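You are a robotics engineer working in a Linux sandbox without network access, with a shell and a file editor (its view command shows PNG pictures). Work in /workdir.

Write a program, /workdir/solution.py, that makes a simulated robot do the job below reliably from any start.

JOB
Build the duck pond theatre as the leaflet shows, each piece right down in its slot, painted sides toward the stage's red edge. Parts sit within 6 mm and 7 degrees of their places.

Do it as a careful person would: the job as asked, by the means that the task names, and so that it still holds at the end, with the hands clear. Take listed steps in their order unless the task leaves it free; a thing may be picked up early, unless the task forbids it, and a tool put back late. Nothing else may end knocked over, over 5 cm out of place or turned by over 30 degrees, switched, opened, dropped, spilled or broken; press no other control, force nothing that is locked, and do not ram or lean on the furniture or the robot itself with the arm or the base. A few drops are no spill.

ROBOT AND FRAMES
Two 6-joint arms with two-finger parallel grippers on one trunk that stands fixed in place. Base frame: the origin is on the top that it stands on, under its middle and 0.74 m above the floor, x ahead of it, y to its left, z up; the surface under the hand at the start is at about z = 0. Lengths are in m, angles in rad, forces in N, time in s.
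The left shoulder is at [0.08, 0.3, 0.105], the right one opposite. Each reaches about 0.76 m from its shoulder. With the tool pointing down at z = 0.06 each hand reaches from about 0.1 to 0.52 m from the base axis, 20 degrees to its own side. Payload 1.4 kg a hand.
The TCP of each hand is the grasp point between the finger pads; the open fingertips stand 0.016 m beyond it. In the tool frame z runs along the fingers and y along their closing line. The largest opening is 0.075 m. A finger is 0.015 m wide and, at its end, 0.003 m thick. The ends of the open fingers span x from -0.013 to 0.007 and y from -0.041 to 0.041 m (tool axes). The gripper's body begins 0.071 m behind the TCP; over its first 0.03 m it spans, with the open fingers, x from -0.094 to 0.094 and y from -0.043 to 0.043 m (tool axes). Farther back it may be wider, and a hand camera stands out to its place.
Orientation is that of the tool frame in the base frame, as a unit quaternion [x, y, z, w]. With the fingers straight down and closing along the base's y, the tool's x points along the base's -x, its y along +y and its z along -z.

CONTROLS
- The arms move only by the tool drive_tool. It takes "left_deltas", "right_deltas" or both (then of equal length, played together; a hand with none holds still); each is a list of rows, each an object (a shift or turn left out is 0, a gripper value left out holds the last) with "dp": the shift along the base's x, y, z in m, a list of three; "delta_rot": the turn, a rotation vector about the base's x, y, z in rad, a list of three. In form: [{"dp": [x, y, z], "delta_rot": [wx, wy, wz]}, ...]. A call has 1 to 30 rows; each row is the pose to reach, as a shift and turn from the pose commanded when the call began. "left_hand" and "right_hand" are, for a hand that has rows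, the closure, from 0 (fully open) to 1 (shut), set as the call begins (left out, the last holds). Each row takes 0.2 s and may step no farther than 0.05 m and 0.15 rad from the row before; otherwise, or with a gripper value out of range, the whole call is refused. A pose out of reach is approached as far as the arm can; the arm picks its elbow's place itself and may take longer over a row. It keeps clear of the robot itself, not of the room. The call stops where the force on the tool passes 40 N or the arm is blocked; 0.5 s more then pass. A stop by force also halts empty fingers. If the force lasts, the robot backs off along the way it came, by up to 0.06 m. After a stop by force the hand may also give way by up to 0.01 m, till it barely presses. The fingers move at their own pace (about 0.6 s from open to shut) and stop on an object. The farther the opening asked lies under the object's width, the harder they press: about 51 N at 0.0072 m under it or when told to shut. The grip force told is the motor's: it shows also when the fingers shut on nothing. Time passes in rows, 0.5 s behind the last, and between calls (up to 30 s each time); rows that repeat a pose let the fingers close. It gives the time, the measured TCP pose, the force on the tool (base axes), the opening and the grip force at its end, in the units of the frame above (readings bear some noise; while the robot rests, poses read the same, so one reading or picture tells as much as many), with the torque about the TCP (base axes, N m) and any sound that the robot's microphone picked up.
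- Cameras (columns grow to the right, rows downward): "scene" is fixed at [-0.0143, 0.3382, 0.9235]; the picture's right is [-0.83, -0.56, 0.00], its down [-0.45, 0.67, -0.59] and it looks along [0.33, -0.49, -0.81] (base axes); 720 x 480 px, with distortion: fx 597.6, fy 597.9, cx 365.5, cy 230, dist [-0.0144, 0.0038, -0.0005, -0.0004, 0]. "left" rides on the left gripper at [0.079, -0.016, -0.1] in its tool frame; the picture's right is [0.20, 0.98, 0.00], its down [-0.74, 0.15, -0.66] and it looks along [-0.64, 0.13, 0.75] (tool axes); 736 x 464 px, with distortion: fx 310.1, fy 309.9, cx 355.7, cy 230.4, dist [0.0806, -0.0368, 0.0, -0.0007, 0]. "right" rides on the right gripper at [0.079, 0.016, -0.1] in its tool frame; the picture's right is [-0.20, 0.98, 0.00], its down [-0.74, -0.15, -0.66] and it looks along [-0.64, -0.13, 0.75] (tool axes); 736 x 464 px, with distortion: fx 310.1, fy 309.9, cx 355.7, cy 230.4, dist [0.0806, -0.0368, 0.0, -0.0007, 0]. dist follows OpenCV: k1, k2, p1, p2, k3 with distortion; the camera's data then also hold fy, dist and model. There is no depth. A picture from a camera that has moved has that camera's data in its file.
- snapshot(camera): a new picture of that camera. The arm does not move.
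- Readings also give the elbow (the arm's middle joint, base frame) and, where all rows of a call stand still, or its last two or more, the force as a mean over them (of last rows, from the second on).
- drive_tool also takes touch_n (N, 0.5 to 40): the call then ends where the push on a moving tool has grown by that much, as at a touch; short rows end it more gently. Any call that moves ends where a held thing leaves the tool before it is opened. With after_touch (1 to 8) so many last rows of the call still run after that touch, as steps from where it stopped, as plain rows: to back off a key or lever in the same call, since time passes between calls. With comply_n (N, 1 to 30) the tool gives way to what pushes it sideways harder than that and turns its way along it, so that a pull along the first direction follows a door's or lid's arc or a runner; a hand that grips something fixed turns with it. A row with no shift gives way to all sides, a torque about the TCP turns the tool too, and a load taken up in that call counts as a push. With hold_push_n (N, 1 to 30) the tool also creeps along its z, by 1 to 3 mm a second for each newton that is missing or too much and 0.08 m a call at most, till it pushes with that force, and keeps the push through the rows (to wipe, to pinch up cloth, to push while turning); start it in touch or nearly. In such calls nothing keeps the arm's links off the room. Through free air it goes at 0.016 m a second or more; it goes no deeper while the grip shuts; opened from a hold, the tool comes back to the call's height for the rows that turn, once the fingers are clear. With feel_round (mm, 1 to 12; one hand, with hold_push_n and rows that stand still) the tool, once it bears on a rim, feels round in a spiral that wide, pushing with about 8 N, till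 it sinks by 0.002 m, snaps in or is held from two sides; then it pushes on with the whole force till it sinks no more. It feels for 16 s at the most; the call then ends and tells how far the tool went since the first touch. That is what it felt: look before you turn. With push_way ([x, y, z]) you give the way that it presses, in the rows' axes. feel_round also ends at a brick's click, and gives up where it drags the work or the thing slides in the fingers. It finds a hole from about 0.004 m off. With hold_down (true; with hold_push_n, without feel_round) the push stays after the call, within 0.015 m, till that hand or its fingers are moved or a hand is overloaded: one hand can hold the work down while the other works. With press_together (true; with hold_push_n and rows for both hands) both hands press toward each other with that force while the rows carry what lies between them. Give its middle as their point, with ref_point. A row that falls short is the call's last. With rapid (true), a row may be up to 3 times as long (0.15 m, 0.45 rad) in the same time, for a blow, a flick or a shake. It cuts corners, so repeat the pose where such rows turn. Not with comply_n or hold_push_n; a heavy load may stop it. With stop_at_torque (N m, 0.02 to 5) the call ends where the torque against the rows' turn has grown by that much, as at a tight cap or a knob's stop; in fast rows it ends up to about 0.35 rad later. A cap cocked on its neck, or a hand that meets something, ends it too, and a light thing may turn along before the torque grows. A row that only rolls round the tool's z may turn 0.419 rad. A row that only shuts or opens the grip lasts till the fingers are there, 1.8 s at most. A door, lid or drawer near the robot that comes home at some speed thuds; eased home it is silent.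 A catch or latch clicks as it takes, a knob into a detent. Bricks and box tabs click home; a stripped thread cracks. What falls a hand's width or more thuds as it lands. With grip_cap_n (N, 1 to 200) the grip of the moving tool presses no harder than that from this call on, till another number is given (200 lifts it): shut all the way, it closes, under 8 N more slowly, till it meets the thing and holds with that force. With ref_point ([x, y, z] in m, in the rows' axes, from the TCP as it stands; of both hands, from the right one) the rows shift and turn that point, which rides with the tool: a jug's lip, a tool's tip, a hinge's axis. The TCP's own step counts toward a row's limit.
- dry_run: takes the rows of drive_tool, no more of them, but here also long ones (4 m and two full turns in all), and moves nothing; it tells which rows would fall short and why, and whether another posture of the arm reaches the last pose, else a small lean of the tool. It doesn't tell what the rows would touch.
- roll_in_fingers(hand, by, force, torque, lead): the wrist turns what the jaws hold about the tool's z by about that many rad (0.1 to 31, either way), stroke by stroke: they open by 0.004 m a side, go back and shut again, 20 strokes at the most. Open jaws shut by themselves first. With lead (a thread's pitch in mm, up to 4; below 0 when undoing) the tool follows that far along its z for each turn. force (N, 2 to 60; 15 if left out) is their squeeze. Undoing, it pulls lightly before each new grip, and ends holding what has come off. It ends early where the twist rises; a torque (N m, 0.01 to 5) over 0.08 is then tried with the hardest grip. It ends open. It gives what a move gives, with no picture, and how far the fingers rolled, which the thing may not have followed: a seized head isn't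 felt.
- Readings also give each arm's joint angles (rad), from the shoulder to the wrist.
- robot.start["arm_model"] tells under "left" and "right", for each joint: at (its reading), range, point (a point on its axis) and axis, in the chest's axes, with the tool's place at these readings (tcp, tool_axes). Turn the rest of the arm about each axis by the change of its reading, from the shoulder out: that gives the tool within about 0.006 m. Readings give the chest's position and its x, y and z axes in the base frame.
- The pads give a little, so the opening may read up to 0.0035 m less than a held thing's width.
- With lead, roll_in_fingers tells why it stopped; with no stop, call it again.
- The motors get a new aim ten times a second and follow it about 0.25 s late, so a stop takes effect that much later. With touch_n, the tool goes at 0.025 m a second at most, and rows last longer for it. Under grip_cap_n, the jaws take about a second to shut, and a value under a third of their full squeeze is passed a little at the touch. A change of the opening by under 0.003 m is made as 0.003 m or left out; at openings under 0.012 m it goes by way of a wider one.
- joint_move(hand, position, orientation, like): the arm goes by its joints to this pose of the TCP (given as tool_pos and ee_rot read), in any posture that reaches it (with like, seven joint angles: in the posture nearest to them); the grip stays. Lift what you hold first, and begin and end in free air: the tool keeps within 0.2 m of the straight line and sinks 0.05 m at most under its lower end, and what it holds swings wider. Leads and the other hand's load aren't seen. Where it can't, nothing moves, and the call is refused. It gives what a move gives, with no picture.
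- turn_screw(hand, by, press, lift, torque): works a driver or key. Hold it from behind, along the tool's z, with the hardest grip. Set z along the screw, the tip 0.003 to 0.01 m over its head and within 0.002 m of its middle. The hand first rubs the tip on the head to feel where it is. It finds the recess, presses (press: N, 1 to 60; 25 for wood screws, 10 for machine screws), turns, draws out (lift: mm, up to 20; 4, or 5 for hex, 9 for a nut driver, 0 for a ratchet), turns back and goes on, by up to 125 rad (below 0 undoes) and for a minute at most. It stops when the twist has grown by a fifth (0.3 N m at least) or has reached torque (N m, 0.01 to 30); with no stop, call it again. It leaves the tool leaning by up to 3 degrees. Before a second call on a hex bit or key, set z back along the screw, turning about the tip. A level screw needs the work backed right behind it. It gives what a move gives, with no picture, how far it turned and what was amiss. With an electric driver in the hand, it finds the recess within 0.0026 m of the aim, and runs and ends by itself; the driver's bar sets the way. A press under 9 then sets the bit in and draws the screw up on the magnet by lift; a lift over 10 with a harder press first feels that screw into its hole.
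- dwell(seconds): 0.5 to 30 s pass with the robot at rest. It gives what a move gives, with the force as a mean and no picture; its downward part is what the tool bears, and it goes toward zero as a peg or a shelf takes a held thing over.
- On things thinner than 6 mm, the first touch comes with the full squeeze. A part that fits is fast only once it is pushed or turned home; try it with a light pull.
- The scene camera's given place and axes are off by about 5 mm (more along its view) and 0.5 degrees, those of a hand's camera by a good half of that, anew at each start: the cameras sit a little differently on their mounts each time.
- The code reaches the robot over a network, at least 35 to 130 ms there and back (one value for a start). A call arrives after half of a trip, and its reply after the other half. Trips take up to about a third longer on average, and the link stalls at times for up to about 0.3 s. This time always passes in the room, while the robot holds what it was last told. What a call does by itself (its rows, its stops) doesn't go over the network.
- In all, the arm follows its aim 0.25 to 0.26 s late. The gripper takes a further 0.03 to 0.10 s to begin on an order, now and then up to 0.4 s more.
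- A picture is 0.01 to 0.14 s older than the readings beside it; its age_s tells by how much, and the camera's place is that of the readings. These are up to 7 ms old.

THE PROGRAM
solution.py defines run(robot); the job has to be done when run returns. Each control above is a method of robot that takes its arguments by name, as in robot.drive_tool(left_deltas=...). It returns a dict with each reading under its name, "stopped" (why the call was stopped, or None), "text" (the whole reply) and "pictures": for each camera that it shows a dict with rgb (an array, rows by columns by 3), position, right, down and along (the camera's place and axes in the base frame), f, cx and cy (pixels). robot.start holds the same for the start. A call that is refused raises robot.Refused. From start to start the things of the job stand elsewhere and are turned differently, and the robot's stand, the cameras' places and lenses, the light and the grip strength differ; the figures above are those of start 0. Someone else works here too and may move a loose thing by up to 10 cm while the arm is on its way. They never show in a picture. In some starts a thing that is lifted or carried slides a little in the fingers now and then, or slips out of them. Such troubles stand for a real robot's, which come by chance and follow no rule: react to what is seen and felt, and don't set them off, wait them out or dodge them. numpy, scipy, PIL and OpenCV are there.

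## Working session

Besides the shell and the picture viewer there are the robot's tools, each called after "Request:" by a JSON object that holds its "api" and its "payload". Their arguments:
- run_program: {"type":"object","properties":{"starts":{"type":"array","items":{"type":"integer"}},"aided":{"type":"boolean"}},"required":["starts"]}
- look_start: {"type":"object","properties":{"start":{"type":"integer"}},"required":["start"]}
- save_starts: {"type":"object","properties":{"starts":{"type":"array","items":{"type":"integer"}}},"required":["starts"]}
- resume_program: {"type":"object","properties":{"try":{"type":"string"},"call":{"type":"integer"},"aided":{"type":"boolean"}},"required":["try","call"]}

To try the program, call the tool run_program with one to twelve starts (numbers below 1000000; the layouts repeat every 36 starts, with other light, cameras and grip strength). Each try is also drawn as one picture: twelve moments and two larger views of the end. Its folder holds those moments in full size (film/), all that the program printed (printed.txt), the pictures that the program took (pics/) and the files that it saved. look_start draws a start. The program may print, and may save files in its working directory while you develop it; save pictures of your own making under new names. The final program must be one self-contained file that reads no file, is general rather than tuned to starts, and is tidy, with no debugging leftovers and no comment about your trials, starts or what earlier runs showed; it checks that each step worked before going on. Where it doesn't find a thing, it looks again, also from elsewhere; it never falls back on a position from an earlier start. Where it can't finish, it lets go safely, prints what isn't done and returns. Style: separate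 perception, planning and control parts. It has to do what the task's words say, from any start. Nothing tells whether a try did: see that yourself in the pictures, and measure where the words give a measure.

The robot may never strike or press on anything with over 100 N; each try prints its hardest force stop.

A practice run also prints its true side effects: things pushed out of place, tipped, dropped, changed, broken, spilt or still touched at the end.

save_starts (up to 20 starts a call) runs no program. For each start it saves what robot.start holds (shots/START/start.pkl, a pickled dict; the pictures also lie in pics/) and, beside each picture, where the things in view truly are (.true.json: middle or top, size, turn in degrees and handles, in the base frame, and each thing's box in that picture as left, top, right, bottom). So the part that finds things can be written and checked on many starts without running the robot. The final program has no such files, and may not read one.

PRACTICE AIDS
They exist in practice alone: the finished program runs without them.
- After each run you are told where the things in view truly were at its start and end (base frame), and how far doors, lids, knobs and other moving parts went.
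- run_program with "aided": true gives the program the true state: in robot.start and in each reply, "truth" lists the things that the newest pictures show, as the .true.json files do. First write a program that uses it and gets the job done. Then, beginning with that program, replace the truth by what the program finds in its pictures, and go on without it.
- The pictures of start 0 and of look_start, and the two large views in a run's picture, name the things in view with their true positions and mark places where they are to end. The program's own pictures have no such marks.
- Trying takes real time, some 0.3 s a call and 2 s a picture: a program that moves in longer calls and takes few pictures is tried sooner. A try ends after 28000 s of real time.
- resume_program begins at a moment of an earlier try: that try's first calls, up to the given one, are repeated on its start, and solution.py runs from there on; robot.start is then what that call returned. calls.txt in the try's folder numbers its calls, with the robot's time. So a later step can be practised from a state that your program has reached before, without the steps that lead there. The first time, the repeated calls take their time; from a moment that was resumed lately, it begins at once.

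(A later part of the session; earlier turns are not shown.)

```bash
cd /workdir; cat src/p5_belief.py src/p6_eyes.py
```

```text
# ======================================================================================
# Perception: what is known of the arms' errors and of where things are
# ======================================================================================


class Belief:
    """A Kalman filter over named blocks of six numbers: joint errors, or small steps from an anchoring pose."""
    DRIFT = np.array([0.0012, 0.0009, 0.0012, 0.002, 0.002, 0.003])

    def __init__(self):
        self.blocks, self.anchors, self.carriers = {}, {}, {}
        self.state, self.covariance = np.zeros(0), np.zeros((0, 0))
        self.readings, self.ways, self.gaps = {}, {hand: np.zeros(6) for hand in HANDS}, {}
        for hand, chain in CHAINS.items():
            self.reset((hand, "foot"), spread([0.004] * 3, [0.015] * 3), pose(chain.foot))
            self.reset((hand, "mount"), spread([0.0025] * 3, [0.0045] * 3), chain.mount)
            self.reset((hand, "zero"), spread(0.008, 0.01, 0.01, 0.03, 0.04, 0.04))
            self.reset((hand, "flex"), spread(0, 0.0004, 0.0005, 0.003, 0.005, 0), values=(0, 0.0008, 0.0012, 0.007, 0.013, 0))
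            self.reset((hand, "play"), spread(0.001, 0, 0, 0.0015, 0.0015, 0.001), values=(0.002, 0, 0, 0.001, 0.001, 0))
            self.reset((hand, "drift"), spread(self.DRIFT))

    def reset(self, name, covariance, anchor=None, carrier=None, values=0):
        if name not in self.blocks:
            self.blocks[name] = slice(len(self.state), len(self.state) + 6)
            self.state, self.covariance = np.pad(self.state, (0, 6)), np.pad(self.covariance, (0, 6))
        block = self.blocks[name]
        self.covariance[block] = self.covariance[:, block] = 0
        self.state[block], self.covariance[block, block] = values, covariance
        self.anchors[name], self.carriers[name] = anchor, carrier

    def loosen(self, name, covariance):
        self.covariance[self.blocks[name], self.blocks[name]] += covariance

    def doubt(self, name):
        return self.covariance[self.blocks[name], self.blocks[name]]

    def __getitem__(self, name):
        values = self.state[self.blocks[name]]
        return values if self.anchors[name] is None else nudged(self.anchors[name], values)

    def read(self, hand, joints, gap):
        """Takes in new readings; the part of the joints' errors that follows no rule fades as the arm moves."""
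        moved = joints - self.readings.get(hand, joints)
        self.readings[hand], self.gaps[hand] = joints, gap
        self.ways[hand] = np.clip(self.ways[hand] + moved / 0.002, -1, 1)
        kept = np.exp(-np.linalg.norm(moved) / 0.6)
        block = self.blocks[hand, "drift"]
        self.state[block] *= kept
        self.covariance[block] *= kept
        self.covariance[:, block] *= kept
        self.loosen((hand, "drift"), spread(self.DRIFT) * (1 - kept ** 2))

    def joint_errors(self, hand, joints, ways):
        """True joint angles less those read, for joints that last moved the given ways."""
        load = CHAINS[hand].load(joints)
        slack = np.where(np.isin(np.arange(6), (0, 5)), -ways, np.tanh(load / 0.05))
        return self[hand, "zero"] + self[hand, "drift"] + self[hand, "flex"] * load + self[hand, "play"] * slack

    def joints(self, hand):
        return self.readings[hand] + self.joint_errors(hand, self.readings[hand], self.ways[hand])

    def stand(self, hand):
        """The frame that an arm's chain is given in, in the board's frame."""
        return inverse(self["board"]) @ self[hand, "foot"] @ pose(-CHAINS[hand].foot)

    def tool(self, hand):
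        return self.stand(hand) @ CHAINS[hand].tool(self.joints(hand))

    def where(self, name):
        """The pose of a camera or a piece in the board's frame."""
        if name in HANDS:
            return self.tool(name) @ self[name, "mount"]
        if name == "scene":
            return inverse(self["board"]) @ self[name]
        return self.tool(self.carriers[name]) @ self[name] if self.carriers[name] else self[name]

    def _rates(self, function, name, *hands):
        """How a pose that depends on the named block, the board and these hands changes with the state."""
        blocks = [block for key, block in self.blocks.items() if key in (name, "board") or key[0] in hands]
        here, rates = function(), np.zeros((6, len(self.state)))
        for index in np.r_[tuple(blocks)]:
            if self.covariance[index, index] > 0:
                self.state[index] += 1e-6
                rates[:, index] = difference(function(), here) / 1e-6
                self.state[index] -= 1e-6
        return rates

    def rates(self, names):
        return np.vstack([self._rates(lambda: self.where(name), name, name, self.carriers.get(name)) for name in names])

    def absorb(self, rates, prior, steps, posterior):
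        """Takes in a fit that began with the prior covariance and ended at these steps with the posterior one."""
        gain = self.covariance @ rates.T @ np.linalg.pinv(prior, rcond=1e-13, hermitian=True)
        self.state += gain @ steps
        self.covariance -= gain @ (prior - posterior) @ gain.T
        self.covariance = (self.covariance + self.covariance.T) / 2

    def hand_over(self, name, carrier):
        """From now on the piece moves with this hand, or with the board if there is none."""
        def relative():
            return inverse(self.tool(carrier)) @ self.where(name) if carrier else self.where(name)

        block, change = self.blocks[name], np.eye(len(self.state))
        change[block] = self._rates(relative, name, carrier, self.carriers[name])
        self.anchors[name], self.carriers[name], self.state[block] = relative(), carrier, 0
        self.covariance = change @ self.covariance @ change.T

    def lay_flat(self, name):
        """A piece that hangs free in a hand lies flat between the pads, whatever was thought before."""
        grip, block = self[name], self.blocks[name]
        normal = grip[:3, np.abs(grip[1, :3]).argmax()]
        axes = turn(np.cross(normal, (0, np.sign(normal[1]), 0))) @ grip[:3, :3]
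        spot = carry(inverse(grip), PINCH) * (np.abs(axes[1]) < 0.5)
        self.anchors[name], self.state[block] = pose(PINCH - axes @ spot, axes), 0
        across = np.r_[block][[1, 3, 5]]
        self.covariance[across] = self.covariance[:, across] = 0
        self.let_slip(name, spread(0.0002, 0.0002, 0.0002, 0.006, 0.004, 0.006))

    def let_slip(self, name, covariance):
        """Allows for a step of a held piece about the pinch, in the tool's axes."""
        self.loosen(name, swung(covariance, self[name][:3, 3] - PINCH))
# ======================================================================================
# Perception: the world as seen
# ======================================================================================


class Piece(Body):
    """A part of the kit, the place where it belongs, and how deep it sinks in there and in its rack."""

    def __init__(self, name, shape, start, goal, depth):
        super().__init__(shape, start)
        self.name, self.goal, self.depth, self.done = name, goal, depth, False


class World:
    """The board, the pieces and the room, in the board's frame."""
    IN_SLOT = spread(0.0002, 0.0005, 0.0002, 0.003, 0.012, 0.008)

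    def __init__(self):
        self.belief, kit = Belief(), kit_list()
        self.board = Body(board_shape([slot for *_, slot in kit if slot]), np.eye(4))
        self.room, self.trunk = Body(room_shape(), np.eye(4)), Body(trunk_shape(), np.eye(4))
        self.pieces = {}
        for name, shape, rack, slot in kit:
            start = pose(np.r_[rack, RACK_TOP] * MM) if slot else pose(np.array(LOOSE_PLACES[name][0]) * MM)
            goal = pose(np.r_[slot[:2], STAGE_TOP] * MM) if slot else pose(np.array(LOOSE_PLACES[name][1]) * MM)
            self.pieces[name] = Piece(name, shape, start, goal, TAB_DEPTH * MM)
            self.belief.reset(name, self.IN_SLOT if slot else spread([0.002] * 3, [0.02] * 3), start)

    def update(self):
        self.trunk.pose = inverse(self.belief["board"])
        for name, piece in self.pieces.items():
            piece.pose = self.belief.where(name)

    def held_by(self, hand):
        return next((piece for name, piece in self.pieces.items() if self.belief.carriers[name] == hand), None)

    def arm_balls(self, hand):
        belief = self.belief
        return carry(belief.stand(hand), CHAINS[hand].balls(belief.joints(hand), belief.gaps[hand]))


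class Eyes:
    """Takes pictures and corrects the belief by them."""
    CAMERA_NOISE = spread([0.0001] * 3, [0.0007] * 3)
    PIECE_NOISE = spread([0.00008] * 3, [0.0015] * 3)

    def __init__(self, robot, world):
        self.robot, self.world, self.belief = robot, world, world.belief
        self.rng = np.random.default_rng(0)

    def view(self, camera):
        view = View(self.robot.snapshot(camera=camera)["pictures"][camera])
        view.camera = camera
        return view

    def place(self, view):
        """Gives the view its camera's pose and marks what the arms hide; returns all that may show in it."""
        self.world.update()
        view.pose = self.belief.where(view.camera)
        view.cover[:] = np.inf
        scene = [self.world.board, *self.world.pieces.values()]
        for hand, chain in CHAINS.items():
            solid = np.ones(len(chain.radii), bool)
            if view.camera != "scene":
                solid[:len(chain.hand)] = chain.hand[:, 2] < (-0.05 if hand == view.camera else -0.04)
                scene += finger_bodies(self.belief.tool(hand), self.belief.gaps[hand])
            balls = self.world.arm_balls(hand)
            solid &= np.linalg.norm(balls - view.pose[:3, 3], axis=1) > chain.radii + 0.03
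            view.cover_with(balls[solid], chain.radii[solid] + (0.005 if hand == view.camera else 0.008))
        return scene

    def fit(self, view, pieces):
        scene = self.place(view)
        rates = self.belief.rates([view.camera] + [piece.name for piece in pieces])
        prior = rates @ self.belief.covariance @ rates.T + block_diag(self.CAMERA_NOISE, *[self.PIECE_NOISE] * len(pieces))
        fit = Fit([view], [self.world.board, *pieces], scene, [view, *pieces], prior)
        fit.hunt(self.rng)
        fit.evidence = rates, prior
        return fit.refine()

    def take_in(self, fit):
        self.belief.absorb(*fit.evidence, fit.root @ fit.state, fit.covariance())
        self.world.update()

    def look(self, camera, *pieces):
        """Corrects the belief by a new picture. Tells whether the board and the pieces were seen about as expected."""
        view, best = self.view(camera), None
        for attempt in range(3):
            fit = self.fit(view, pieces)
            fit.least = min([share for count, share in map(fit.support, fit.targets) if count >= 25], default=0)
            if best is None or fit.least > best.least:
                best = fit
            if best.least > 0.6:
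                break
        REPORT(best, attempt)
        if best.least > 0.45:
            self.take_in(best)
        return best.least > 0.45

    def calibrate_mount(self, hand):
        """Finds where the camera sits on the hand from the outline of the fingers."""
        view, name = self.view(hand), (hand, "mount")
        fingers, chain = finger_bodies(np.eye(4), self.belief.gaps[hand]), CHAINS[hand]
        prior = self.belief.doubt(name) + 4 * self.CAMERA_NOISE
        best = None
        for _ in range(3):
            view.pose = self.belief[name]
            rear = chain.hand[:, 2] < -0.04
            view.cover_with(chain.hand_balls(self.belief.gaps[hand])[rear][:-7], chain.hand[rear, 3][:-7] + 0.01)
            fit = Fit([view], fingers, fingers, [view], prior)
            fit.hunt(self.rng)
            fit.refine()
            if best is None or fit.support()[1] > best.support()[1]:
                best = fit
            if best.support()[1] > 0.8:
                break
        REPORT(best, 0)
        if best.support()[1] > 0.55:
            self.belief.absorb(np.eye(len(self.belief.state))[self.belief.blocks[name]], prior, best.root @ best.state, best.covariance())
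        return best.support()[1] > 0.55

    def find_board(self):
        """Finds the board anywhere on the table, first by its colours and then by its edges."""
        view = self.view("scene")
        if "scene" not in self.belief.blocks:
            self.belief.reset("scene", spread([0.006] * 3, [0.009] * 3), view.told)
        self.belief.reset("board", np.zeros((6, 6)), np.eye(4))
        self.place(view)
        above = np.array([0, 0, 50.0])
        rays = unit(np.array(list(itertools.product(np.arange(-0.135, 0.23, 0.012), np.arange(-0.405, 0.41, 0.015), [0]))) - above)
        reach, colours = trace(above, rays, [self.world.board])
        spots = above + rays * np.minimum(reach, above[2])[:, None]
        soft = cv2.GaussianBlur(view.image, (0, 0), 2.5)
        centre, span = np.array([0.32, -0.1, 0.0]), np.array([0.16, 0.28, 0.3])
        for count in ((13, 23, 7), (7, 7, 7), (7, 7, 7)):
            guesses = centre + span * np.array(list(itertools.product(*(np.linspace(-1, 1, n) for n in count))))
            frames = pose(guesses * (1, 1, 0), about(2, guesses[:, 2]))
            centre, span = guesses[np.argmax([likeness(view, soft, carry(frame, spots), colours) for frame in frames])], 2.4 * span / count
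        self.belief.reset("board", spread(0.008, 0.008, 0.002, 0, 0, 0.025), pose(centre * (1, 1, 0), about(2, centre[2])))
        for _ in range(3):
            fit = self.fit(view, [])
            REPORT(fit, 0)
            if fit.support()[1] > 0.45:
                self.take_in(fit)
                return True
        return False


def likeness(view, image, points, colours):
    """How well the colours of a picture at these points go with those expected."""
    shown = view.shows(points)
    if shown.sum() < 0.2 * len(points):
        return -1.0
    cells = view.project(points[shown]).astype(int)
    seen, expected = image[cells[:, 1], cells[:, 0]], colours[shown]
    seen, expected = seen - seen.mean(0), expected - expected.mean(0)
    return (seen * expected).sum() / np.sqrt((seen ** 2).sum() * (expected ** 2).sum() + 1)
```

```bash
cd /workdir; cat src/p7_plan.py
```

```text
# ======================================================================================
# Planning
# ======================================================================================

UP = np.array([0, 0, 1.0])


def other(hand):
    return HANDS[hand == "left"]


def nearest(bodies, centres, radii, horizon=0.04):
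    """For each set of balls the least distance to the bodies, up to the horizon."""
    least = np.full(centres.shape[:-1], horizon)
    radii = np.broadcast_to(radii, least.shape)
    for body in bodies:
        local = carry(inverse(body.pose), centres)
        near = np.maximum(body.shape.low - local, local - body.shape.high).max(-1) - radii < least
        if near.any():
            least[near] = np.minimum(least[near], body.shape.distance(local[near]) - radii[near])
    return least.min(-1)


def between(first, first_radii, second, second_radii):
    """The least distance between two sets of balls."""
    squares = (first ** 2).sum(-1)[..., :, None] + (second ** 2).sum(-1)[..., None, :] - 2 * first @ np.swapaxes(second, -1, -2)
    return (np.sqrt(np.maximum(squares, 0)) - first_radii[:, None] - second_radii).min((-1, -2))


class Space:
    """The room that one arm has, with a certain gap between its fingers and perhaps a piece between them."""
    LEAST_MARGIN = 0.045

    def __init__(self, world, hand, gap, held=None, grip=None, without=(), extra=(), alone=False):
        world.update()
        self.chain, self.gap, self.stand = CHAINS[hand], gap, world.belief.stand(hand)
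        self.bodies = [world.board, world.room, world.trunk, *extra] + [p for p in world.pieces.values() if p is not held and p not in without]
        self.load = None if held is None else carry(grip, held.shape.points[held.shape.rank < 0.12])
        self.rival = None if alone else world.arm_balls(other(hand))
        self.errors = world.belief.joint_errors(hand, world.belief.readings[hand], np.zeros(6))

    def solve(self, tool):
        return self.chain.solve(inverse(self.stand) @ tool)

    def tool(self, q):
        return self.stand @ self.chain.tool(q)

    def margin(self, q):
        return np.minimum(self.chain.margin(q), self.chain.margin(q - self.errors))

    def clearance(self, q, with_load=True):
        """For a stack of joint angles; where a joint is too near its limit there is none."""
        reached = self.margin(q) > self.LEAST_MARGIN
        result, q = np.full(len(q), -1.0), q[reached]
        if len(q):
            centres, radii = carry(self.stand, self.chain.balls(q, self.gap)), self.chain.radii
            if self.load is not None and with_load:
                centres = np.concatenate([carry(self.tool(q), self.load), centres], 1)
                radii = np.r_[np.full(len(self.load), MM), radii]
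            least = nearest(self.bodies, centres[:, :-5], radii[:-5])
            least = np.minimum(least, 2 * (between(centres[:, :-15], radii[:-15], centres[:, -9:], radii[-9:]) - 0.012))
            if self.rival is not None:
                least = np.minimum(least, between(centres, radii, self.rival, self.chain.radii) - 0.02)
            result[reached] = least
        return result

    def line(self, tool, shift, step=0.004):
        """Joint angles along a straight shift of the tool."""
        count = int(np.ceil(np.linalg.norm(shift) / step))
        return self.solve(shifted(tool, np.linspace(0, 1, count + 1)[:, None] * shift))

    def way_out(self, tool):
        """The best straight shift in the plane of the pads that takes the fingers clear, and the clearance on it."""
        best = (-np.inf, None, -1)
        for angle in np.radians([0, 20, -20, 40, -40, 65, -65, 90, -90]):
            way = tool[:3, :3] @ (np.sin(angle), 0, -np.cos(angle))
            clearances = self.clearance(self.line(tool, 0.1 * way, 0.005))
            for end in range(3, len(clearances)):
                least = clearances[:end + 1].min()
                if clearances[end] > 0.009 and least > 0:
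                    score = min(least, 0.004) * 1000 - 0.4 * abs(angle) - 0.08 * end + 40 * min(clearances[end], 0.016)
                    best = max(best, (score, 0.005 * end * way, least), key=lambda option: option[0])
        return best[1:]


class Router:
    """Finds paths in joint space that keep more room the farther they are from their ends."""
    ROOM = 0.018
    WEIGHTS = np.array([0.45, 0.45, 0.35, 0.26, 0.2, 0.12])

    def __init__(self, space, start, goal, rng):
        self.space, self.rng, self.ends = space, rng, np.array([start, goal])
        space.LEAST_MARGIN = min(space.LEAST_MARGIN, space.margin(self.ends).min() - 0.005)
        self.at_ends = np.maximum(space.clearance(self.ends), -0.004)

    def length(self, step):
        return np.linalg.norm(step * self.WEIGHTS, axis=-1)

    def free(self, a, b):
        q = np.linspace(a, b, int(self.length(b - a) / 0.006) + 2)
        needed = np.minimum(self.room, (self.at_ends - 0.0015 + 0.12 * self.length(q[:, None] - self.ends)).min(1))
        return all((self.space.clearance(q[part]) >= needed[part]).all() for part in (np.s_[3::6], np.s_[:]))

    def route(self):
        for self.room in (self.ROOM, self.ROOM / 2):
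            path = list(self.ends) if self.free(*self.ends) else self._grown()
            if path:
                return self._shortened(path)
        return None

    def _grown(self):
        chain = self.space.chain
        low, high = np.maximum(self.ends.min(0) - 0.8, chain.LOW), np.minimum(self.ends.max(0) + 0.8, chain.HIGH)
        trees = [[[end]] for end in self.ends]
        for attempt in range(700):
            grown, opposite = trees[attempt % 2], trees[1 - attempt % 2]
            aim = self.rng.uniform(low, high)
            branch = min(grown, key=lambda path: self.length(path[-1] - aim))
            if attempt < 8 or self.rng.random() < 0.25:
                branch = grown[-1] if attempt < 8 else grown[self.rng.integers(len(grown))]
                shift = 0.04 * UP + self.rng.normal(0, 0.002 if attempt < 8 else 0.03, 3)
                aim = self.space.solve(nudged(self.space.tool(branch[-1]), np.r_[shift, self.rng.normal(0, 0.02 if attempt < 8 else 0.15, 3)]))
            if np.isnan(aim).any():
                continue
            node = branch[-1] + (aim - branch[-1]) * min(1, self.rng.uniform(0.04, 0.16) / self.length(aim - branch[-1]))
            if self.free(branch[-1], node):
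                grown.append(branch + [node])
                meeting = min(opposite, key=lambda path: self.length(path[-1] - node))
                if self.free(node, meeting[-1]):
                    path = grown[-1] + meeting[::-1]
                    return path[::-1] if attempt % 2 else path
        return None

    def _shortened(self, path):
        kept, here = [path[0]], 0
        while here < len(path) - 1:
            here = next(k for k in range(len(path) - 1, here, -1) if k == here + 1 or self.free(path[here], path[k]))
            kept.append(path[here])
        return kept


class Grasp:
    """A way to take a piece and to set it in: the hand, and the tool's pose in the piece's frame."""
    CLEAR = 0.006

    def __init__(self, hand, tool, width, score):
        self.hand, self.tool, self.width, self.score = hand, tool, width, score
        self.gap = width + 0.010


def face_grasps(piece):
    """Poses of the tool that pinch the piece by its faces, with a mark for how well each holds it."""
    solid = piece.shape.solids[0]
    step = np.clip((solid.high - solid.low)[:2] / 12, 0.003, 0.011)
    middle = (solid.high + solid.low) / 2
    offsets = [np.arange(-int(h / s), int(h / s) + 1) * s for h, s in zip((solid.high - solid.low)[:2] / 2, step)]
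    spots = np.array([(middle[2], middle[0] + y, middle[1] + z) for y in offsets[0] for z in offsets[1]])
    tools, marks = [], []
    for side, tilt in itertools.product((1, -1), np.radians(np.arange(-100, 101, 10))):
        axes = about(0, tilt) @ np.array([[0, side, 0], [side, 0, 0], [0, 0, -1]])
        frames = pose(spots - axes @ PINCH, axes)
        cover = (solid.distance(carry(frames, PAD)) < -0.0008).mean(1)
        mark = 4 * np.minimum(cover, 0.85) - 14 * np.abs(spots[:, 1]) - 3 * spots[:, 2] - 0.3 * tilt ** 2
        tools.append(frames[cover > 0.45])
        marks.append(mark[cover > 0.45])
    return np.concatenate(tools), np.concatenate(marks), solid.high[2] - solid.low[2]


def choose_grasp(world, piece, hands=HANDS):
    """The best grasp that can both draw the piece out where it is and set it in where it belongs."""
    tools, marks, width = face_grasps(piece)
    gap, rise = Grasp(None, None, width, 0).gap, (piece.depth + Grasp.CLEAR) * UP
    found = []
    for hand in hands:
        spaces = [Space(world, hand, gap, without=[piece], extra=[Body(piece.shape, place)], alone=True) for place in (piece.pose, piece.goal)]
        bare = Space(world, hand, width, without=[piece], alone=True)
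        q = np.array([bare.solve(shifted(place @ tools, lift)) for place in (piece.pose, piece.goal) for lift in (0 * UP, rise)])
        margins = bare.margin(q).min(0)
        scores = marks + 7 * np.minimum(margins, 0.2)
        order = [k for k in np.argsort(-scores) if margins[k] > Space.LEAST_MARGIN + 0.01]
        for batch in np.array_split(order, len(order) // 120 + 1):
            if len(batch) == 0 or (len(found) > 12 and scores[batch[0]] + 2 < sorted(g.score for g in found)[-12]):
                break
            low = np.minimum(spaces[0].clearance(q[0, batch]), spaces[1].clearance(q[2, batch]))
            for k, least in zip(batch[low > 0.002], low[low > 0.002]):
                found.append(Grasp(hand, tools[k], width, scores[k] + 400 * min(least, 0.005)))
                found[-1].spaces, found[-1].bare, found[-1].q = spaces, bare, q[:, k]
    for grasp in sorted(found, key=lambda g: -g.score)[:60]:
        if grasp.bare.clearance(grasp.q[1::2]).min() > 0.002 and all(
                space.way_out(place @ grasp.tool)[1] > 0.0015 for space, place in zip(grasp.spaces, (piece.pose, piece.goal))):
            return grasp
    return None


def choose_view(world, space, hand, points, facing, rng, distance=0.15, room=0.02):
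    """Joint angles from which the hand's camera sees the points best: from the side they face, and from no
    nearer than the distance."""
    chain, mount, target, here = space.chain, world.belief[hand, "mount"], points.mean(0), world.belief.joints(hand)
    scene = [world.board, *world.pieces.values()]

    def framed(local):
        slopes = local[..., :2] / np.maximum(local[..., 2:], 1e-3)
        return np.minimum(1.05 - np.abs(slopes[..., 0]), np.minimum(slopes[..., 1] + 0.68, 0.6 * np.abs(slopes[..., 0]) - 0.05 - slopes[..., 1]))

    def share_seen(camera):
        eye = camera[:3, 3]
        lengths, rays = np.linalg.norm(points - eye, axis=1), unit(points - eye)
        seen = (trace(eye, rays, scene, 0.3 * MM)[0] > lengths - MM) & (framed(rays @ camera[:3, :3]) > 0)
        along = np.clip((space.rival - eye) @ rays.T, 0, lengths)
        gaps = np.linalg.norm(eye + along[..., None] * rays - space.rival[:, None], axis=2)
        return (seen & (gaps > chain.radii[:, None]).all(0)).mean()

    q, best = rng.uniform(chain.LOW, chain.HIGH, (30000, 6)), []
    q[:, 0] = rng.uniform(-1.3, 1.7, len(q))
    for scatter in (0.25, 0.12, 0.06):
        cameras = space.tool(q) @ mount
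        offsets = cameras[:, :3, 3] - target
        lengths = np.linalg.norm(offsets, axis=1)
        scores = np.log(np.maximum(offsets @ unit(np.asarray(facing, float)), 1e-3) / lengths) - np.abs(np.log(lengths / distance))
        scores += 4 * np.minimum(framed(carry(inverse(cameras), target[None])[:, 0]), 0.25) - 0.06 * np.linalg.norm(q - here, axis=1)
        order = np.flatnonzero((space.margin(q) > 0.08) & (cameras[:, 2, 3] > 0.05) & (offsets[:, 2] > 0.01))
        order = order[np.argsort(-scores[order])][:300]
        order = order[space.clearance(q[order]) > room][:25]
        best = sorted(best + [(scores[k] + 3 * share_seen(cameras[k]), q[k]) for k in order], key=lambda option: -option[0])[:5]
        if not best:
            return None
        q = np.vstack([angles + rng.normal(0, scatter, (500, 6)) for _, angles in best])
    return best[0][1]
```

```bash
cd /workdir; cat src/p8_control.py src/p9_job.py; cat solution.py; cat dev/lib.py dev/rig.py dev/show.py dev/fake.py
```

```text
# ======================================================================================
# Control
# ======================================================================================


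class Halted(Exception):
    """A move ended before its last row."""


def read_joints(reply, hand):
    tool = pose(reply[hand + "_tool_pos"], Rotation.from_quat(reply[hand + "_ee_rot"]).as_matrix())
    told, solved = np.delete(reply[hand + "_joint angles"], 2), CHAINS[hand].solve(tool)
    return solved if np.abs(solved - told).max() < 0.02 else told


class Arm:
    """Drives one arm. Its joints stick till the command is a certain lead ahead, so fine moves add that lead."""
    LEAD = np.array([0.005, 0.012, 0.015, 0.011, 0.012, 0.009])
    STILL = np.array([0.0003, 0.0003, 0.0004, 0.0006, 0.0006, 0.001])

    def __init__(self, robot, hand, world):
        self.robot, self.hand, self.world, self.belief, self.chain = robot, hand, world, world.belief, CHAINS[hand]
        self.command, self.reply = None, robot.start
        self.leads = {1: self.LEAD.copy(), -1: self.LEAD.copy()}
        self.belief.read(hand, read_joints(robot.start, hand), robot.start[hand + "_finger_gap"])

    @property
    def reading(self):
        return self.belief.readings[self.hand]

    @property
    def gap(self):
        return self.belief.gaps[self.hand]

    @property
    def force(self):
        return np.array(self.reply[self.hand + "_force"])

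    def _note(self, reply):
        self.reply = reply
        for hand in HANDS:
            self.belief.read(hand, read_joints(reply, hand), reply[hand + "_finger_gap"])

    def anchor(self):
        """Makes the present pose the commanded one, which the robot does not tell."""
        q = np.clip(self.reading, self.chain.LOW + 0.01, self.chain.HIGH - 0.01)
        tool = self.chain.tool(q)
        self._note(self.robot.joint_move(hand=self.hand, position=tool[:3, 3].tolist(), like=np.insert(q, 2, 0).tolist(),
                                         orientation=Rotation.from_matrix(tool[:3, :3]).as_quat().tolist()))
        self.command = q

    def send(self, commands, gap=None, **options):
        """Plays commanded joint angles, one set a row."""
        if gap is not None:
            options[self.hand + "_hand"] = float(np.clip(1 - gap / WIDEST_GAP, 0, 1))
        commands = np.clip(commands, self.chain.LOW + 0.004, self.chain.HIGH - 0.004)
        for first in range(0, len(commands), 30):
            part, origin = commands[first:first + 30], self.chain.tool(self.command)
            steps = [difference(tool, origin) for tool in self.chain.tool(part)]
            rows = [{"dp": step[:3].tolist(), "delta_rot": step[3:].tolist()} for step in steps]
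            self._note(self.robot.drive_tool(**{self.hand + "_deltas": rows}, **options))
            self.command = part[-1]
            if self.reply["stopped"] or "out of reach" in self.reply["text"]:
                self.anchor()
                raise Halted(self.reply["stopped"] or "out of reach")

    def grip(self, gap, rows=3):
        self.send([self.command] * rows, gap)

    def travel(self, space, path):
        """Follows a path of true joint angles, slowly where there is little room."""
        rows = []
        for a, b in zip(path, path[1:]):
            q = np.linspace(a, b, 60)
            tools = self.chain.tool(q)
            shift = np.linalg.norm(np.diff(tools[:, :3, 3], axis=0), axis=1)
            swing = np.linalg.norm(np.diff(tools[:, :3, :3], axis=0), axis=(1, 2)) / np.sqrt(2)
            steps = np.maximum(shift, 0.26 * swing)
            pace = np.clip(0.9 * minimum_filter1d(space.clearance(q), 9)[1:], 0.007, 0.032)
            times = np.r_[0, np.cumsum(steps / pace)]
            marks = np.interp(np.linspace(0, times[-1], int(times[-1]) + 2)[1:], times, np.linspace(0, 1, 60))
            rows += [a + (b - a) * mark for mark in np.r_[marks, 1, 1]]
        rows = np.array(rows)
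        self.send(rows - self.belief.joint_errors(self.hand, rows, np.zeros(6)))

    def glide(self, tool, pace=0.006, rest=3, **options):
        """Moves the tool in a straight line to a pose in the board's frame."""
        start, lag = self.belief.tool(self.hand), self.command - self.reading
        step = difference(tool, start)
        count = int(max(np.linalg.norm(step[:3]), 0.2 * np.linalg.norm(step[3:])) / pace) + 1
        line = np.array([nudged(start, step * part) for part in np.linspace(0, 1, count + 1)])
        path = self.chain.solve(inverse(self.belief.stand(self.hand)) @ line)
        if np.isnan(path).any():
            raise Halted("out of reach")
        before, ways, moving, rows = self.reading, self.belief.ways[self.hand].copy(), np.zeros(6, bool), []
        for last, q in zip(path, path[1:]):
            moving |= np.abs(q - path[0]) > self.STILL
            going = moving & (np.abs(q - last) > 0.2 * self.STILL)
            ways = np.where(going, np.sign(q - last), ways)
            lead = np.where(ways > 0, self.leads[1], -self.leads[-1])
            pressing = (lag / lead > 0.75) & (lag / lead < 1.8)
            lag = np.where(going & ~pressing, lead, lag)
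            aim = q - self.belief.joint_errors(self.hand, q - (path[0] - before), ways)
            rows.append(np.where(moving, aim, before) + lag)
        if count > 1:
            rows.insert(0, rows[0] - 0.8 * (path[1] - path[0]))
        self.send(rows + rows[-1:] * rest, **options)
        return self.reading - before

    def settle(self, aim, tolerance, tries=5, pace=0.008):
        """Glides till the tool is where the function says, to within the tolerance; returns what is left."""
        for _ in range(tries):
            miss = difference(aim(), self.belief.tool(self.hand))
            if max(np.linalg.norm(miss[:3]), 0.05 * np.linalg.norm(miss[3:])) < tolerance:
                break
            moved, lag = self.glide(aim(), pace), self.command - self.reading
            for way in (1, -1):
                sound = (way * moved > 0.002) & (way * lag > 0.002) & (way * lag < 2.2 * self.LEAD)
                self.leads[way][sound] += 0.6 * (way * lag - self.leads[way])[sound]
        return difference(aim(), self.belief.tool(self.hand))
# ======================================================================================
# The job
# ======================================================================================


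class Trouble(Exception):
    """A step did not work."""


class Builder:
    PARKED = np.array([-0.75, -0.35, 1.45, 1.1, 1.57, 0.0])

    def __init__(self, robot):
        self.world = World()
        self.belief, self.eyes = self.world.belief, Eyes(robot, self.world)
        self.arms = {hand: Arm(robot, hand, self.world) for hand in HANDS}
        self.rng = np.random.default_rng(1)

    def space(self, hand, **options):
        held = self.world.held_by(hand)
        return Space(self.world, hand, self.arms[hand].gap, held, held and self.belief[held.name], **options)

    def go(self, hand, q):
        space = self.space(hand)
        if q is None or np.isnan(q).any():
            raise Trouble("the %s arm does not reach" % hand)
        path = Router(space, self.belief.joints(hand), q, self.rng).route()
        if path is None:
            raise Trouble("no free path for the %s arm" % hand)
        self.arms[hand].travel(space, path)

    def park(self, hand):
        if np.abs(self.belief.joints(hand) - self.PARKED).max() > 0.15:
            self.go(hand, self.PARKED)

    def watch(self, hand, points, facing, pieces=(), **options):
        """Moves a hand to where it sees the points, and looks."""
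        self.go(hand, choose_view(self.world, self.space(hand), hand, points, facing, self.rng, **options))
        self.arms[hand].grip(None, 4)
        return self.eyes.look(hand, *pieces)

    def prepare(self):
        if not self.eyes.find_board():
            raise Trouble("the stage is not in sight")
        for hand, arm in self.arms.items():
            arm.anchor()
            self.eyes.calibrate_mount(hand)
            arm.glide(shifted(self.belief.tool(hand), 0.03 * UP), 0.02, 0)
            self.park(hand)
        for hand, arm in self.arms.items():
            side = -CHAINS[hand].side
            for (x, y), (u, v), distance in (((0.03, 0.12), (-0.3, 0.2), 0.33), ((0, 0), (0, 1), 0.25), ((0.03, 0.2), (-0.8, -0.3), 0.25)):
                spots = np.array(list(itertools.product((-0.08, 0, 0.08), (-0.1, 0, 0.1), [0.03]))) + (x, side * y, 0)
                self.watch(hand, spots, (u, side * v, 1), distance=distance, room=0.039)
                if arm.gap > 0.05:
                    arm.grip(0.014, 5)
                    self.eyes.calibrate_mount(hand)
            self.park(hand)

    def take(self, piece, grasp):
        hand, arm = grasp.hand, self.arms[grasp.hand]
        if abs(arm.gap - grasp.gap) > 0.002:
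            arm.grip(grasp.gap)
        space = self.space(hand)
        out, _ = space.way_out(piece.pose @ grasp.tool)
        self.go(hand, space.solve(shifted(piece.pose @ grasp.tool, out)))
        arm.settle(lambda: shifted(piece.pose @ grasp.tool, out), 0.003, 1)
        self.eyes.look(hand, piece)
        SAY("before", arm.settle(lambda: shifted(piece.pose @ grasp.tool, 0.85 * out), 0.001, 2))
        SAY("at", arm.settle(lambda: piece.pose @ grasp.tool, 0.0007, 2))
        self.eyes.look(hand, piece)
        SAY("at", arm.settle(lambda: piece.pose @ grasp.tool, 0.0005, 3))
        tool = self.belief.tool(hand)
        arm.grip(0, 6)
        SAY("shut", difference(self.belief.tool(hand), tool), arm.gap, arm.force)
        self.belief.loosen(piece.name, World.IN_SLOT)
        self.belief.loosen("board", spread(0.0003, 0.0003, 0, 0, 0, 0.001))
        self.eyes.look(hand, piece)
        self.belief.hand_over(piece.name, hand)
        tool = self.belief.tool(hand)
        SAY("up", arm.settle(lambda: shifted(tool, (piece.depth + Grasp.CLEAR) * UP), 0.002, 2, 0.003), arm.gap, arm.force)
        self.belief.lay_flat(piece.name)
        self.belief.loosen("board", spread(0.0003, 0.0003, 0, 0, 0, 0.001))
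        self.eyes.look(hand, piece)
        SAY("grip", difference(self.belief[piece.name], inverse(grasp.tool)))

    def bring(self, piece, hand):
        arm = self.arms[hand]

        def above(height):
            return lambda: shifted(piece.goal, height * UP) @ inverse(self.belief[piece.name])

        space = self.space(hand)
        q = space.line(above(piece.depth + 0.004)(), 0.05 * UP)
        clearances = space.clearance(q)
        clearances = np.where(np.minimum.accumulate(clearances) > 0, np.minimum(clearances, 0.025), -1)
        self.go(hand, q[np.argmax(clearances - 1e-4 * np.arange(len(q)))])
        arm.grip(None, 3)
        self.belief.let_slip(piece.name, spread(0.006, 0, 0.006, 0, 0.06, 0))
        self.world.update()
        self.watch(other(hand), carry(piece.pose, piece.shape.points[piece.shape.rank < 40 / len(piece.shape.rank)]), (-1, 0, 0.3), [piece])
        self.eyes.look(hand, piece)
        SAY("hover", arm.settle(above(piece.depth + 0.005), 0.0007, 3, 0.005))
        self.eyes.look(hand, piece)
        return above

    def sink(self, piece, hand, above):
        arm = self.arms[hand]
        SAY("low", arm.settle(above(piece.depth + 0.0015), 0.0003, 4))
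        self.eyes.look(hand, piece)
        SAY("low", arm.settle(above(piece.depth + 0.001), 0.00025, 3), arm.force)
        for height in (piece.depth - 0.002, piece.depth - 0.006, 0.003, -0.001):
            arm.glide(above(height)(), 0.002)
            SAY("in", difference(self.belief.where(piece.name), piece.goal), arm.force, (arm.command - arm.reading) * 1000)
        self.belief.let_slip(piece.name, spread(0.001, 0.0003, 0.001, 0.01, 0.02, 0.01))
        self.eyes.look(hand, piece)
        SAY("seen", difference(piece.pose, piece.goal))

    def let_go(self, piece, hand, gap):
        arm = self.arms[hand]
        self.belief.hand_over(piece.name, None)
        arm.grip(gap, 4)
        self.belief.loosen(piece.name, spread(0.001, 0.001, 0.003, 0.02, 0.02, 0.01))
        self.belief.loosen("board", spread(0.0003, 0.0003, 0, 0, 0, 0.001))
        self.eyes.look(hand, piece)
        SAY("free", difference(piece.pose, piece.goal))
        tool = self.belief.tool(hand)
        out, least = self.space(hand).way_out(tool)
        arm.glide(shifted(tool, 0.04 * UP if out is None else out), 0.006)
        self.eyes.look(hand, piece)
        SAY("left", difference(piece.pose, piece.goal))
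import sys; sys.path.insert(0,'/workdir/dev')
from rig import *
def job(b,spy):
    b.prepare(); W=b.world
    def blob(c,r): return np.array(list(itertools.product((-r,r),repeat=3)))+c
    sun=W.pieces['sun']; arch=W.pieces['arch']
    for f in ((-1,0,.3),(0,1,.3),(0,-1,.3),(1,-.5,.6),(0,0,1)): b.watch('left',blob(sun.pose[:3,3],.015),f,distance=.11,room=.012)
    for f in ((-1,-1,.3),(-.3,-1,.2)): b.watch('left',blob((.2,.62,.15),.05),f,distance=.45)
    b.watch('left',blob((.3,0,.13),.05),(-1,.7,.3),distance=.4)
    h='left'; a=b.arms[h]; c=a.chain
    def jm(q):
        T=c.tool(q); a._note(spy.joint_move(hand=h,position=T[:3,3].tolist(),like=np.insert(q,2,0).tolist(),orientation=Rotation.from_matrix(T[:3,:3]).as_quat().tolist())); a.command=q
        if a.reply['stopped']: raise Halted('x')
    q0=np.array([0.95,0.68,0.85,0.95,1.3,0.3]); print(b.space(h).clearance(q0[None]))
    assert b.space(h).clearance(q0[None])[0]>.035
    b.go(h,q0)
    for mode in ('drive','joint'):
        for way in ([0,-.5,1,-.5,0,0],[0,0,1,-1,0,0],[0,1,0,0,0,0],[.3,0,0,0,.6,.6]):
            print(mode,way)
            for k in (4,1,1,1,.3,.3,.3,-4,-1,-1,-1,-1,-.3,-.3,-.3,0):
                q=a.command+np.array(way)*k*0.008; r=a.reading; t=a.reply['time_s']
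                if mode=='drive': a.send([q]*3)
                else: jm(q)
                print('%4.1f %.1fs'%(k,a.reply['time_s']-t),' | '.join('%5.1f %5.1f'%(1000*(a.reading-r)[j],1000*(q-a.reading)[j]) for j in range(6)))
run=rigged(job)
import glob,pickle,json,os,sys,time
_src="".join(open(f).read()+"\n\n" for f in sorted(glob.glob("/workdir/src/p*.py")))
open('/workdir/dev/_all.py','w').write(_src)
exec(compile(_src,'/workdir/dev/_all.py','exec'))
np.set_printoptions(precision=4,suppress=True,linewidth=180)
def save(n,im): cv2.imwrite('/workdir/pics/'+n+'.png',np.ascontiguousarray(np.clip(im,0,255).astype(np.uint8)[...,::-1]))
def start(n): return pickle.load(open(f'/workdir/shots/{n}/start.pkl','rb'))
def truth(n): return json.load(open(f'/workdir/shots/{n}/pics/000_scene.true.json'))['things']
def stage_xy(n):
    t=[x for x in truth(n) if x['name']=='sky flat'][0]['centre']
    return np.array([t[0]-0.182,t[1]-0.267])
def draw(view,sets,sc=1,flip=True,text='',hid=True):
    im=view.image.copy()
    if hid: m=view.cover<9; im[m]=im[m]*0.75+[0,0,40]
    im=cv2.resize(im,None,fx=sc,fy=sc,interpolation=cv2.INTER_CUBIC); im=np.clip(im,0,255).astype(np.uint8)
    for e in sets:
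        if e.view is not view: continue
        px=view.project(e.points()); m=e.misses if e.misses is not None else np.zeros(len(e))
        for p,k in zip(px,m):
            cv2.circle(im,tuple(np.round(((p+.5)*sc-.5)*16).astype(int)),14,(0,0,255) if k<1 else (255,0,0),-1,cv2.LINE_AA,4)
    if flip: im=np.ascontiguousarray(im[::-1,::-1])
    cv2.putText(im,text,(5,18),0,0.55,(255,0,255),2)
    return im
def grid(ims,cols):
    ims=[cv2.resize(i,ims[0].shape[1::-1]) for i in ims]
    while len(ims)%cols: ims.append(ims[0]*0)
    return np.vstack([np.hstack(ims[i:i+cols]) for i in range(0,len(ims),cols)])
def ortho(view,o,u,v,w,h,scene=None):
    j,i=np.meshgrid(np.arange(w),np.arange(h))
    P=(np.array(o)+j[...,None]*np.array(u)+i[...,None]*np.array(v)).reshape(-1,3)
    m=view.project(P).reshape(h,w,2).astype(np.float32); ok=view.shows(P,1).reshape(h,w)
    return cv2.remap(view.image,m[...,0],m[...,1],cv2.INTER_CUBIC),ok
FITS=[]
def REPORT(fit,attempt): FITS.append(fit)
class Still:
    def __init__(s,st): s.start=st
    def snapshot(s,camera): return s.start
def reads(belief,r):
    for h in HANDS: belief.read(h,CHAINS[h].solve(pose(r[h+'_tool_pos'],Rotation.from_quat(r[h+'_ee_rot']).as_matrix())),r[h+'_finger_gap'])
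"""dev harness: logs calls, draws fits"""
import lib
from lib import *
import traceback
class Spy:
    def __init__(s,robot): s.r=robot; s.start=robot.start; s.n=0; s.log=[]; s.last=robot.start; s.b=None; s.t=0; s.pic=None
    def __getattr__(s,name):
        def call(**kw):
            t=time.time(); r=getattr(s.r,name)(**kw); s.n+=1; s.t+=time.time()-t
            if name!='snapshot':
                s.last=r
                if r.get('stopped') or 'out of reach' in r['text']: print('!!',s.n,name,r.get('stopped'),[l for l in r['text'].split('\n') if ':' not in l[:24]])
            else: s.pic=r
            s.log.append((name,kw,{k:v for k,v in r.items() if k not in('pictures',)})); return r
        return call
S=dict(spy=None,views=[],quiet=False)
def SAY(tag,*a):
    print('  [%d] %s'%(S['spy'].n,tag),*[np.array2string(x*1000,precision=1) if isinstance(x,np.ndarray) and x.shape==(6,) and i==0 else np.array2string(x,precision=1) if isinstance(x,np.ndarray) else x for i,x in enumerate(a)],flush=True)
def REPORT(fit,attempt):
    spy=S['spy']; v=fit.views[0]; b=spy.b; n=spy.n
    sup=[fit.support(t) for t in fit.targets]; d=(fit.root@fit.state).reshape(-1,6)*1000
    txt='%d %s %s'%(n,v.camera,' '.join('%d/%.2f'%x for x in sup))
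    if not S['quiet'] or attempt: print('    look',txt,'try',attempt,' '.join(np.array2string(x,precision=1) for x in d),flush=True)
    os.makedirs('fits',exist_ok=True); cv2.imwrite('fits/%04d.jpg'%n,draw(v,fit.sets,2,flip=v.camera!='scene',text=txt,hid=True)[...,::-1],[1,88])
    be=b.belief
    S['views'].append(dict(n=n,camera=v.camera,pose=v.pose.copy(),cov=fit.covariance(),sup=sup,readings=dict(be.readings),gaps=dict(be.gaps),ways={k:x.copy() for k,x in be.ways.items()},
        commands={h:a.command for h,a in b.arms.items()},pieces={k:p.pose.copy() for k,p in b.world.pieces.items()},carriers=dict(be.carriers),targets=[getattr(t,'name',None) for t in fit.targets],
        tools={h:be.tool(h) for h in HANDS} if 'board' in be.blocks else None,
        pic={**spy.pic['pictures'][v.camera],'rgb':cv2.imencode('.png',spy.pic['pictures'][v.camera]['rgb'])[1]}))
lib.SAY=SAY; lib.REPORT=REPORT
def rigged(job):
    def run(robot):
        spy=S['spy']=Spy(robot); t=time.time()
        try:
            spy.b=b=Builder(spy); job(b,spy)
        except Exception: traceback.print_exc(file=sys.stdout)
        finally:
            print('calls',spy.n,'real %.0f'%(time.time()-t),'in calls %.0f'%spy.t,'cpu %.0f'%time.process_time())
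            pickle.dump(dict(log=spy.log,views=S['views']),open('log.pkl','wb'))
    return run
def load(run):
    d=pickle.load(open(glob.glob('/workdir/runs/%03d_*/log.pkl'%run)[0],'rb'))
    for v in d['views']: v['pic']['rgb']=cv2.imdecode(v['pic']['rgb'],1)
    return d
import sys,glob,cv2,numpy as np
run=int(sys.argv[1]); d=glob.glob('/workdir/runs/%03d_*'%run)[0]; cols=int(sys.argv[2]); ims=[]
for n in sys.argv[3:]: ims.append(cv2.resize(cv2.imread(d+'/fits/%04d.jpg'%int(n)),(1472,928)))
while len(ims)%cols: ims.append(ims[0]*0)
im=np.vstack([np.hstack(ims[i:i+cols]) for i in range(0,len(ims),cols)]); f=min(1,1700/im.shape[1])
cv2.imwrite('/workdir/pics/a.png',cv2.resize(im,None,fx=f,fy=f,interpolation=cv2.INTER_AREA))
"""kinematic stand-in used only to shake out code errors"""
import rig; from rig import *
class Fake:
    def __init__(s,n):
        s.start=start(n); s.r=dict(s.start); s.c={h:pose(s.r[h+'_tool_pos'],Rotation.from_quat(s.r[h+'_ee_rot']).as_matrix()) for h in HANDS}; s.w=None; s.rows=0
    def _r(s):
        for h in HANDS:
            s.r[h+'_tool_pos']=s.c[h][:3,3]; s.r[h+'_ee_rot']=Rotation.from_matrix(s.c[h][:3,:3]).as_quat(); s.r[h+'_joint angles']=np.insert(CHAINS[h].solve(s.c[h]),2,0)
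        return dict(s.r)
    def joint_move(s,hand,position,orientation,like): s.c[hand]=pose(position,Rotation.from_quat(orientation).as_matrix()); return s._r()
    def drive_tool(s,**kw):
        for h in HANDS:
            if h+'_deltas' in kw:
                R=np.array([[0]*6]+[r['dp']+r['delta_rot'] for r in kw[h+'_deltas']]); s.rows+=len(R)-1
                for a,b in zip(R,R[1:]): assert np.linalg.norm((a-b)[:3])<.05 and np.linalg.norm(turn_vector(turn(a[3:])@turn(b[3:]).T))<.15,(a,b)
                s.c[h]=nudged(s.c[h],R[-1])
            if h+'_hand' in kw: s.r[h+'_finger_gap']=max(.075*(1-kw[h+'_hand']),.003)
        return s._r()
    def snapshot(s,camera): return s.start
if __name__=='__main__':
    lib.Eyes.look=lambda s,*a: s.world.update() or True; lib.Eyes.calibrate_mount=lambda s,h: True
    os.chdir('/tmp'); sys.path.insert(0,'/workdir'); import solution; f=Fake(int(sys.argv[1])); solution.run(f); print('rows',f.rows)
```

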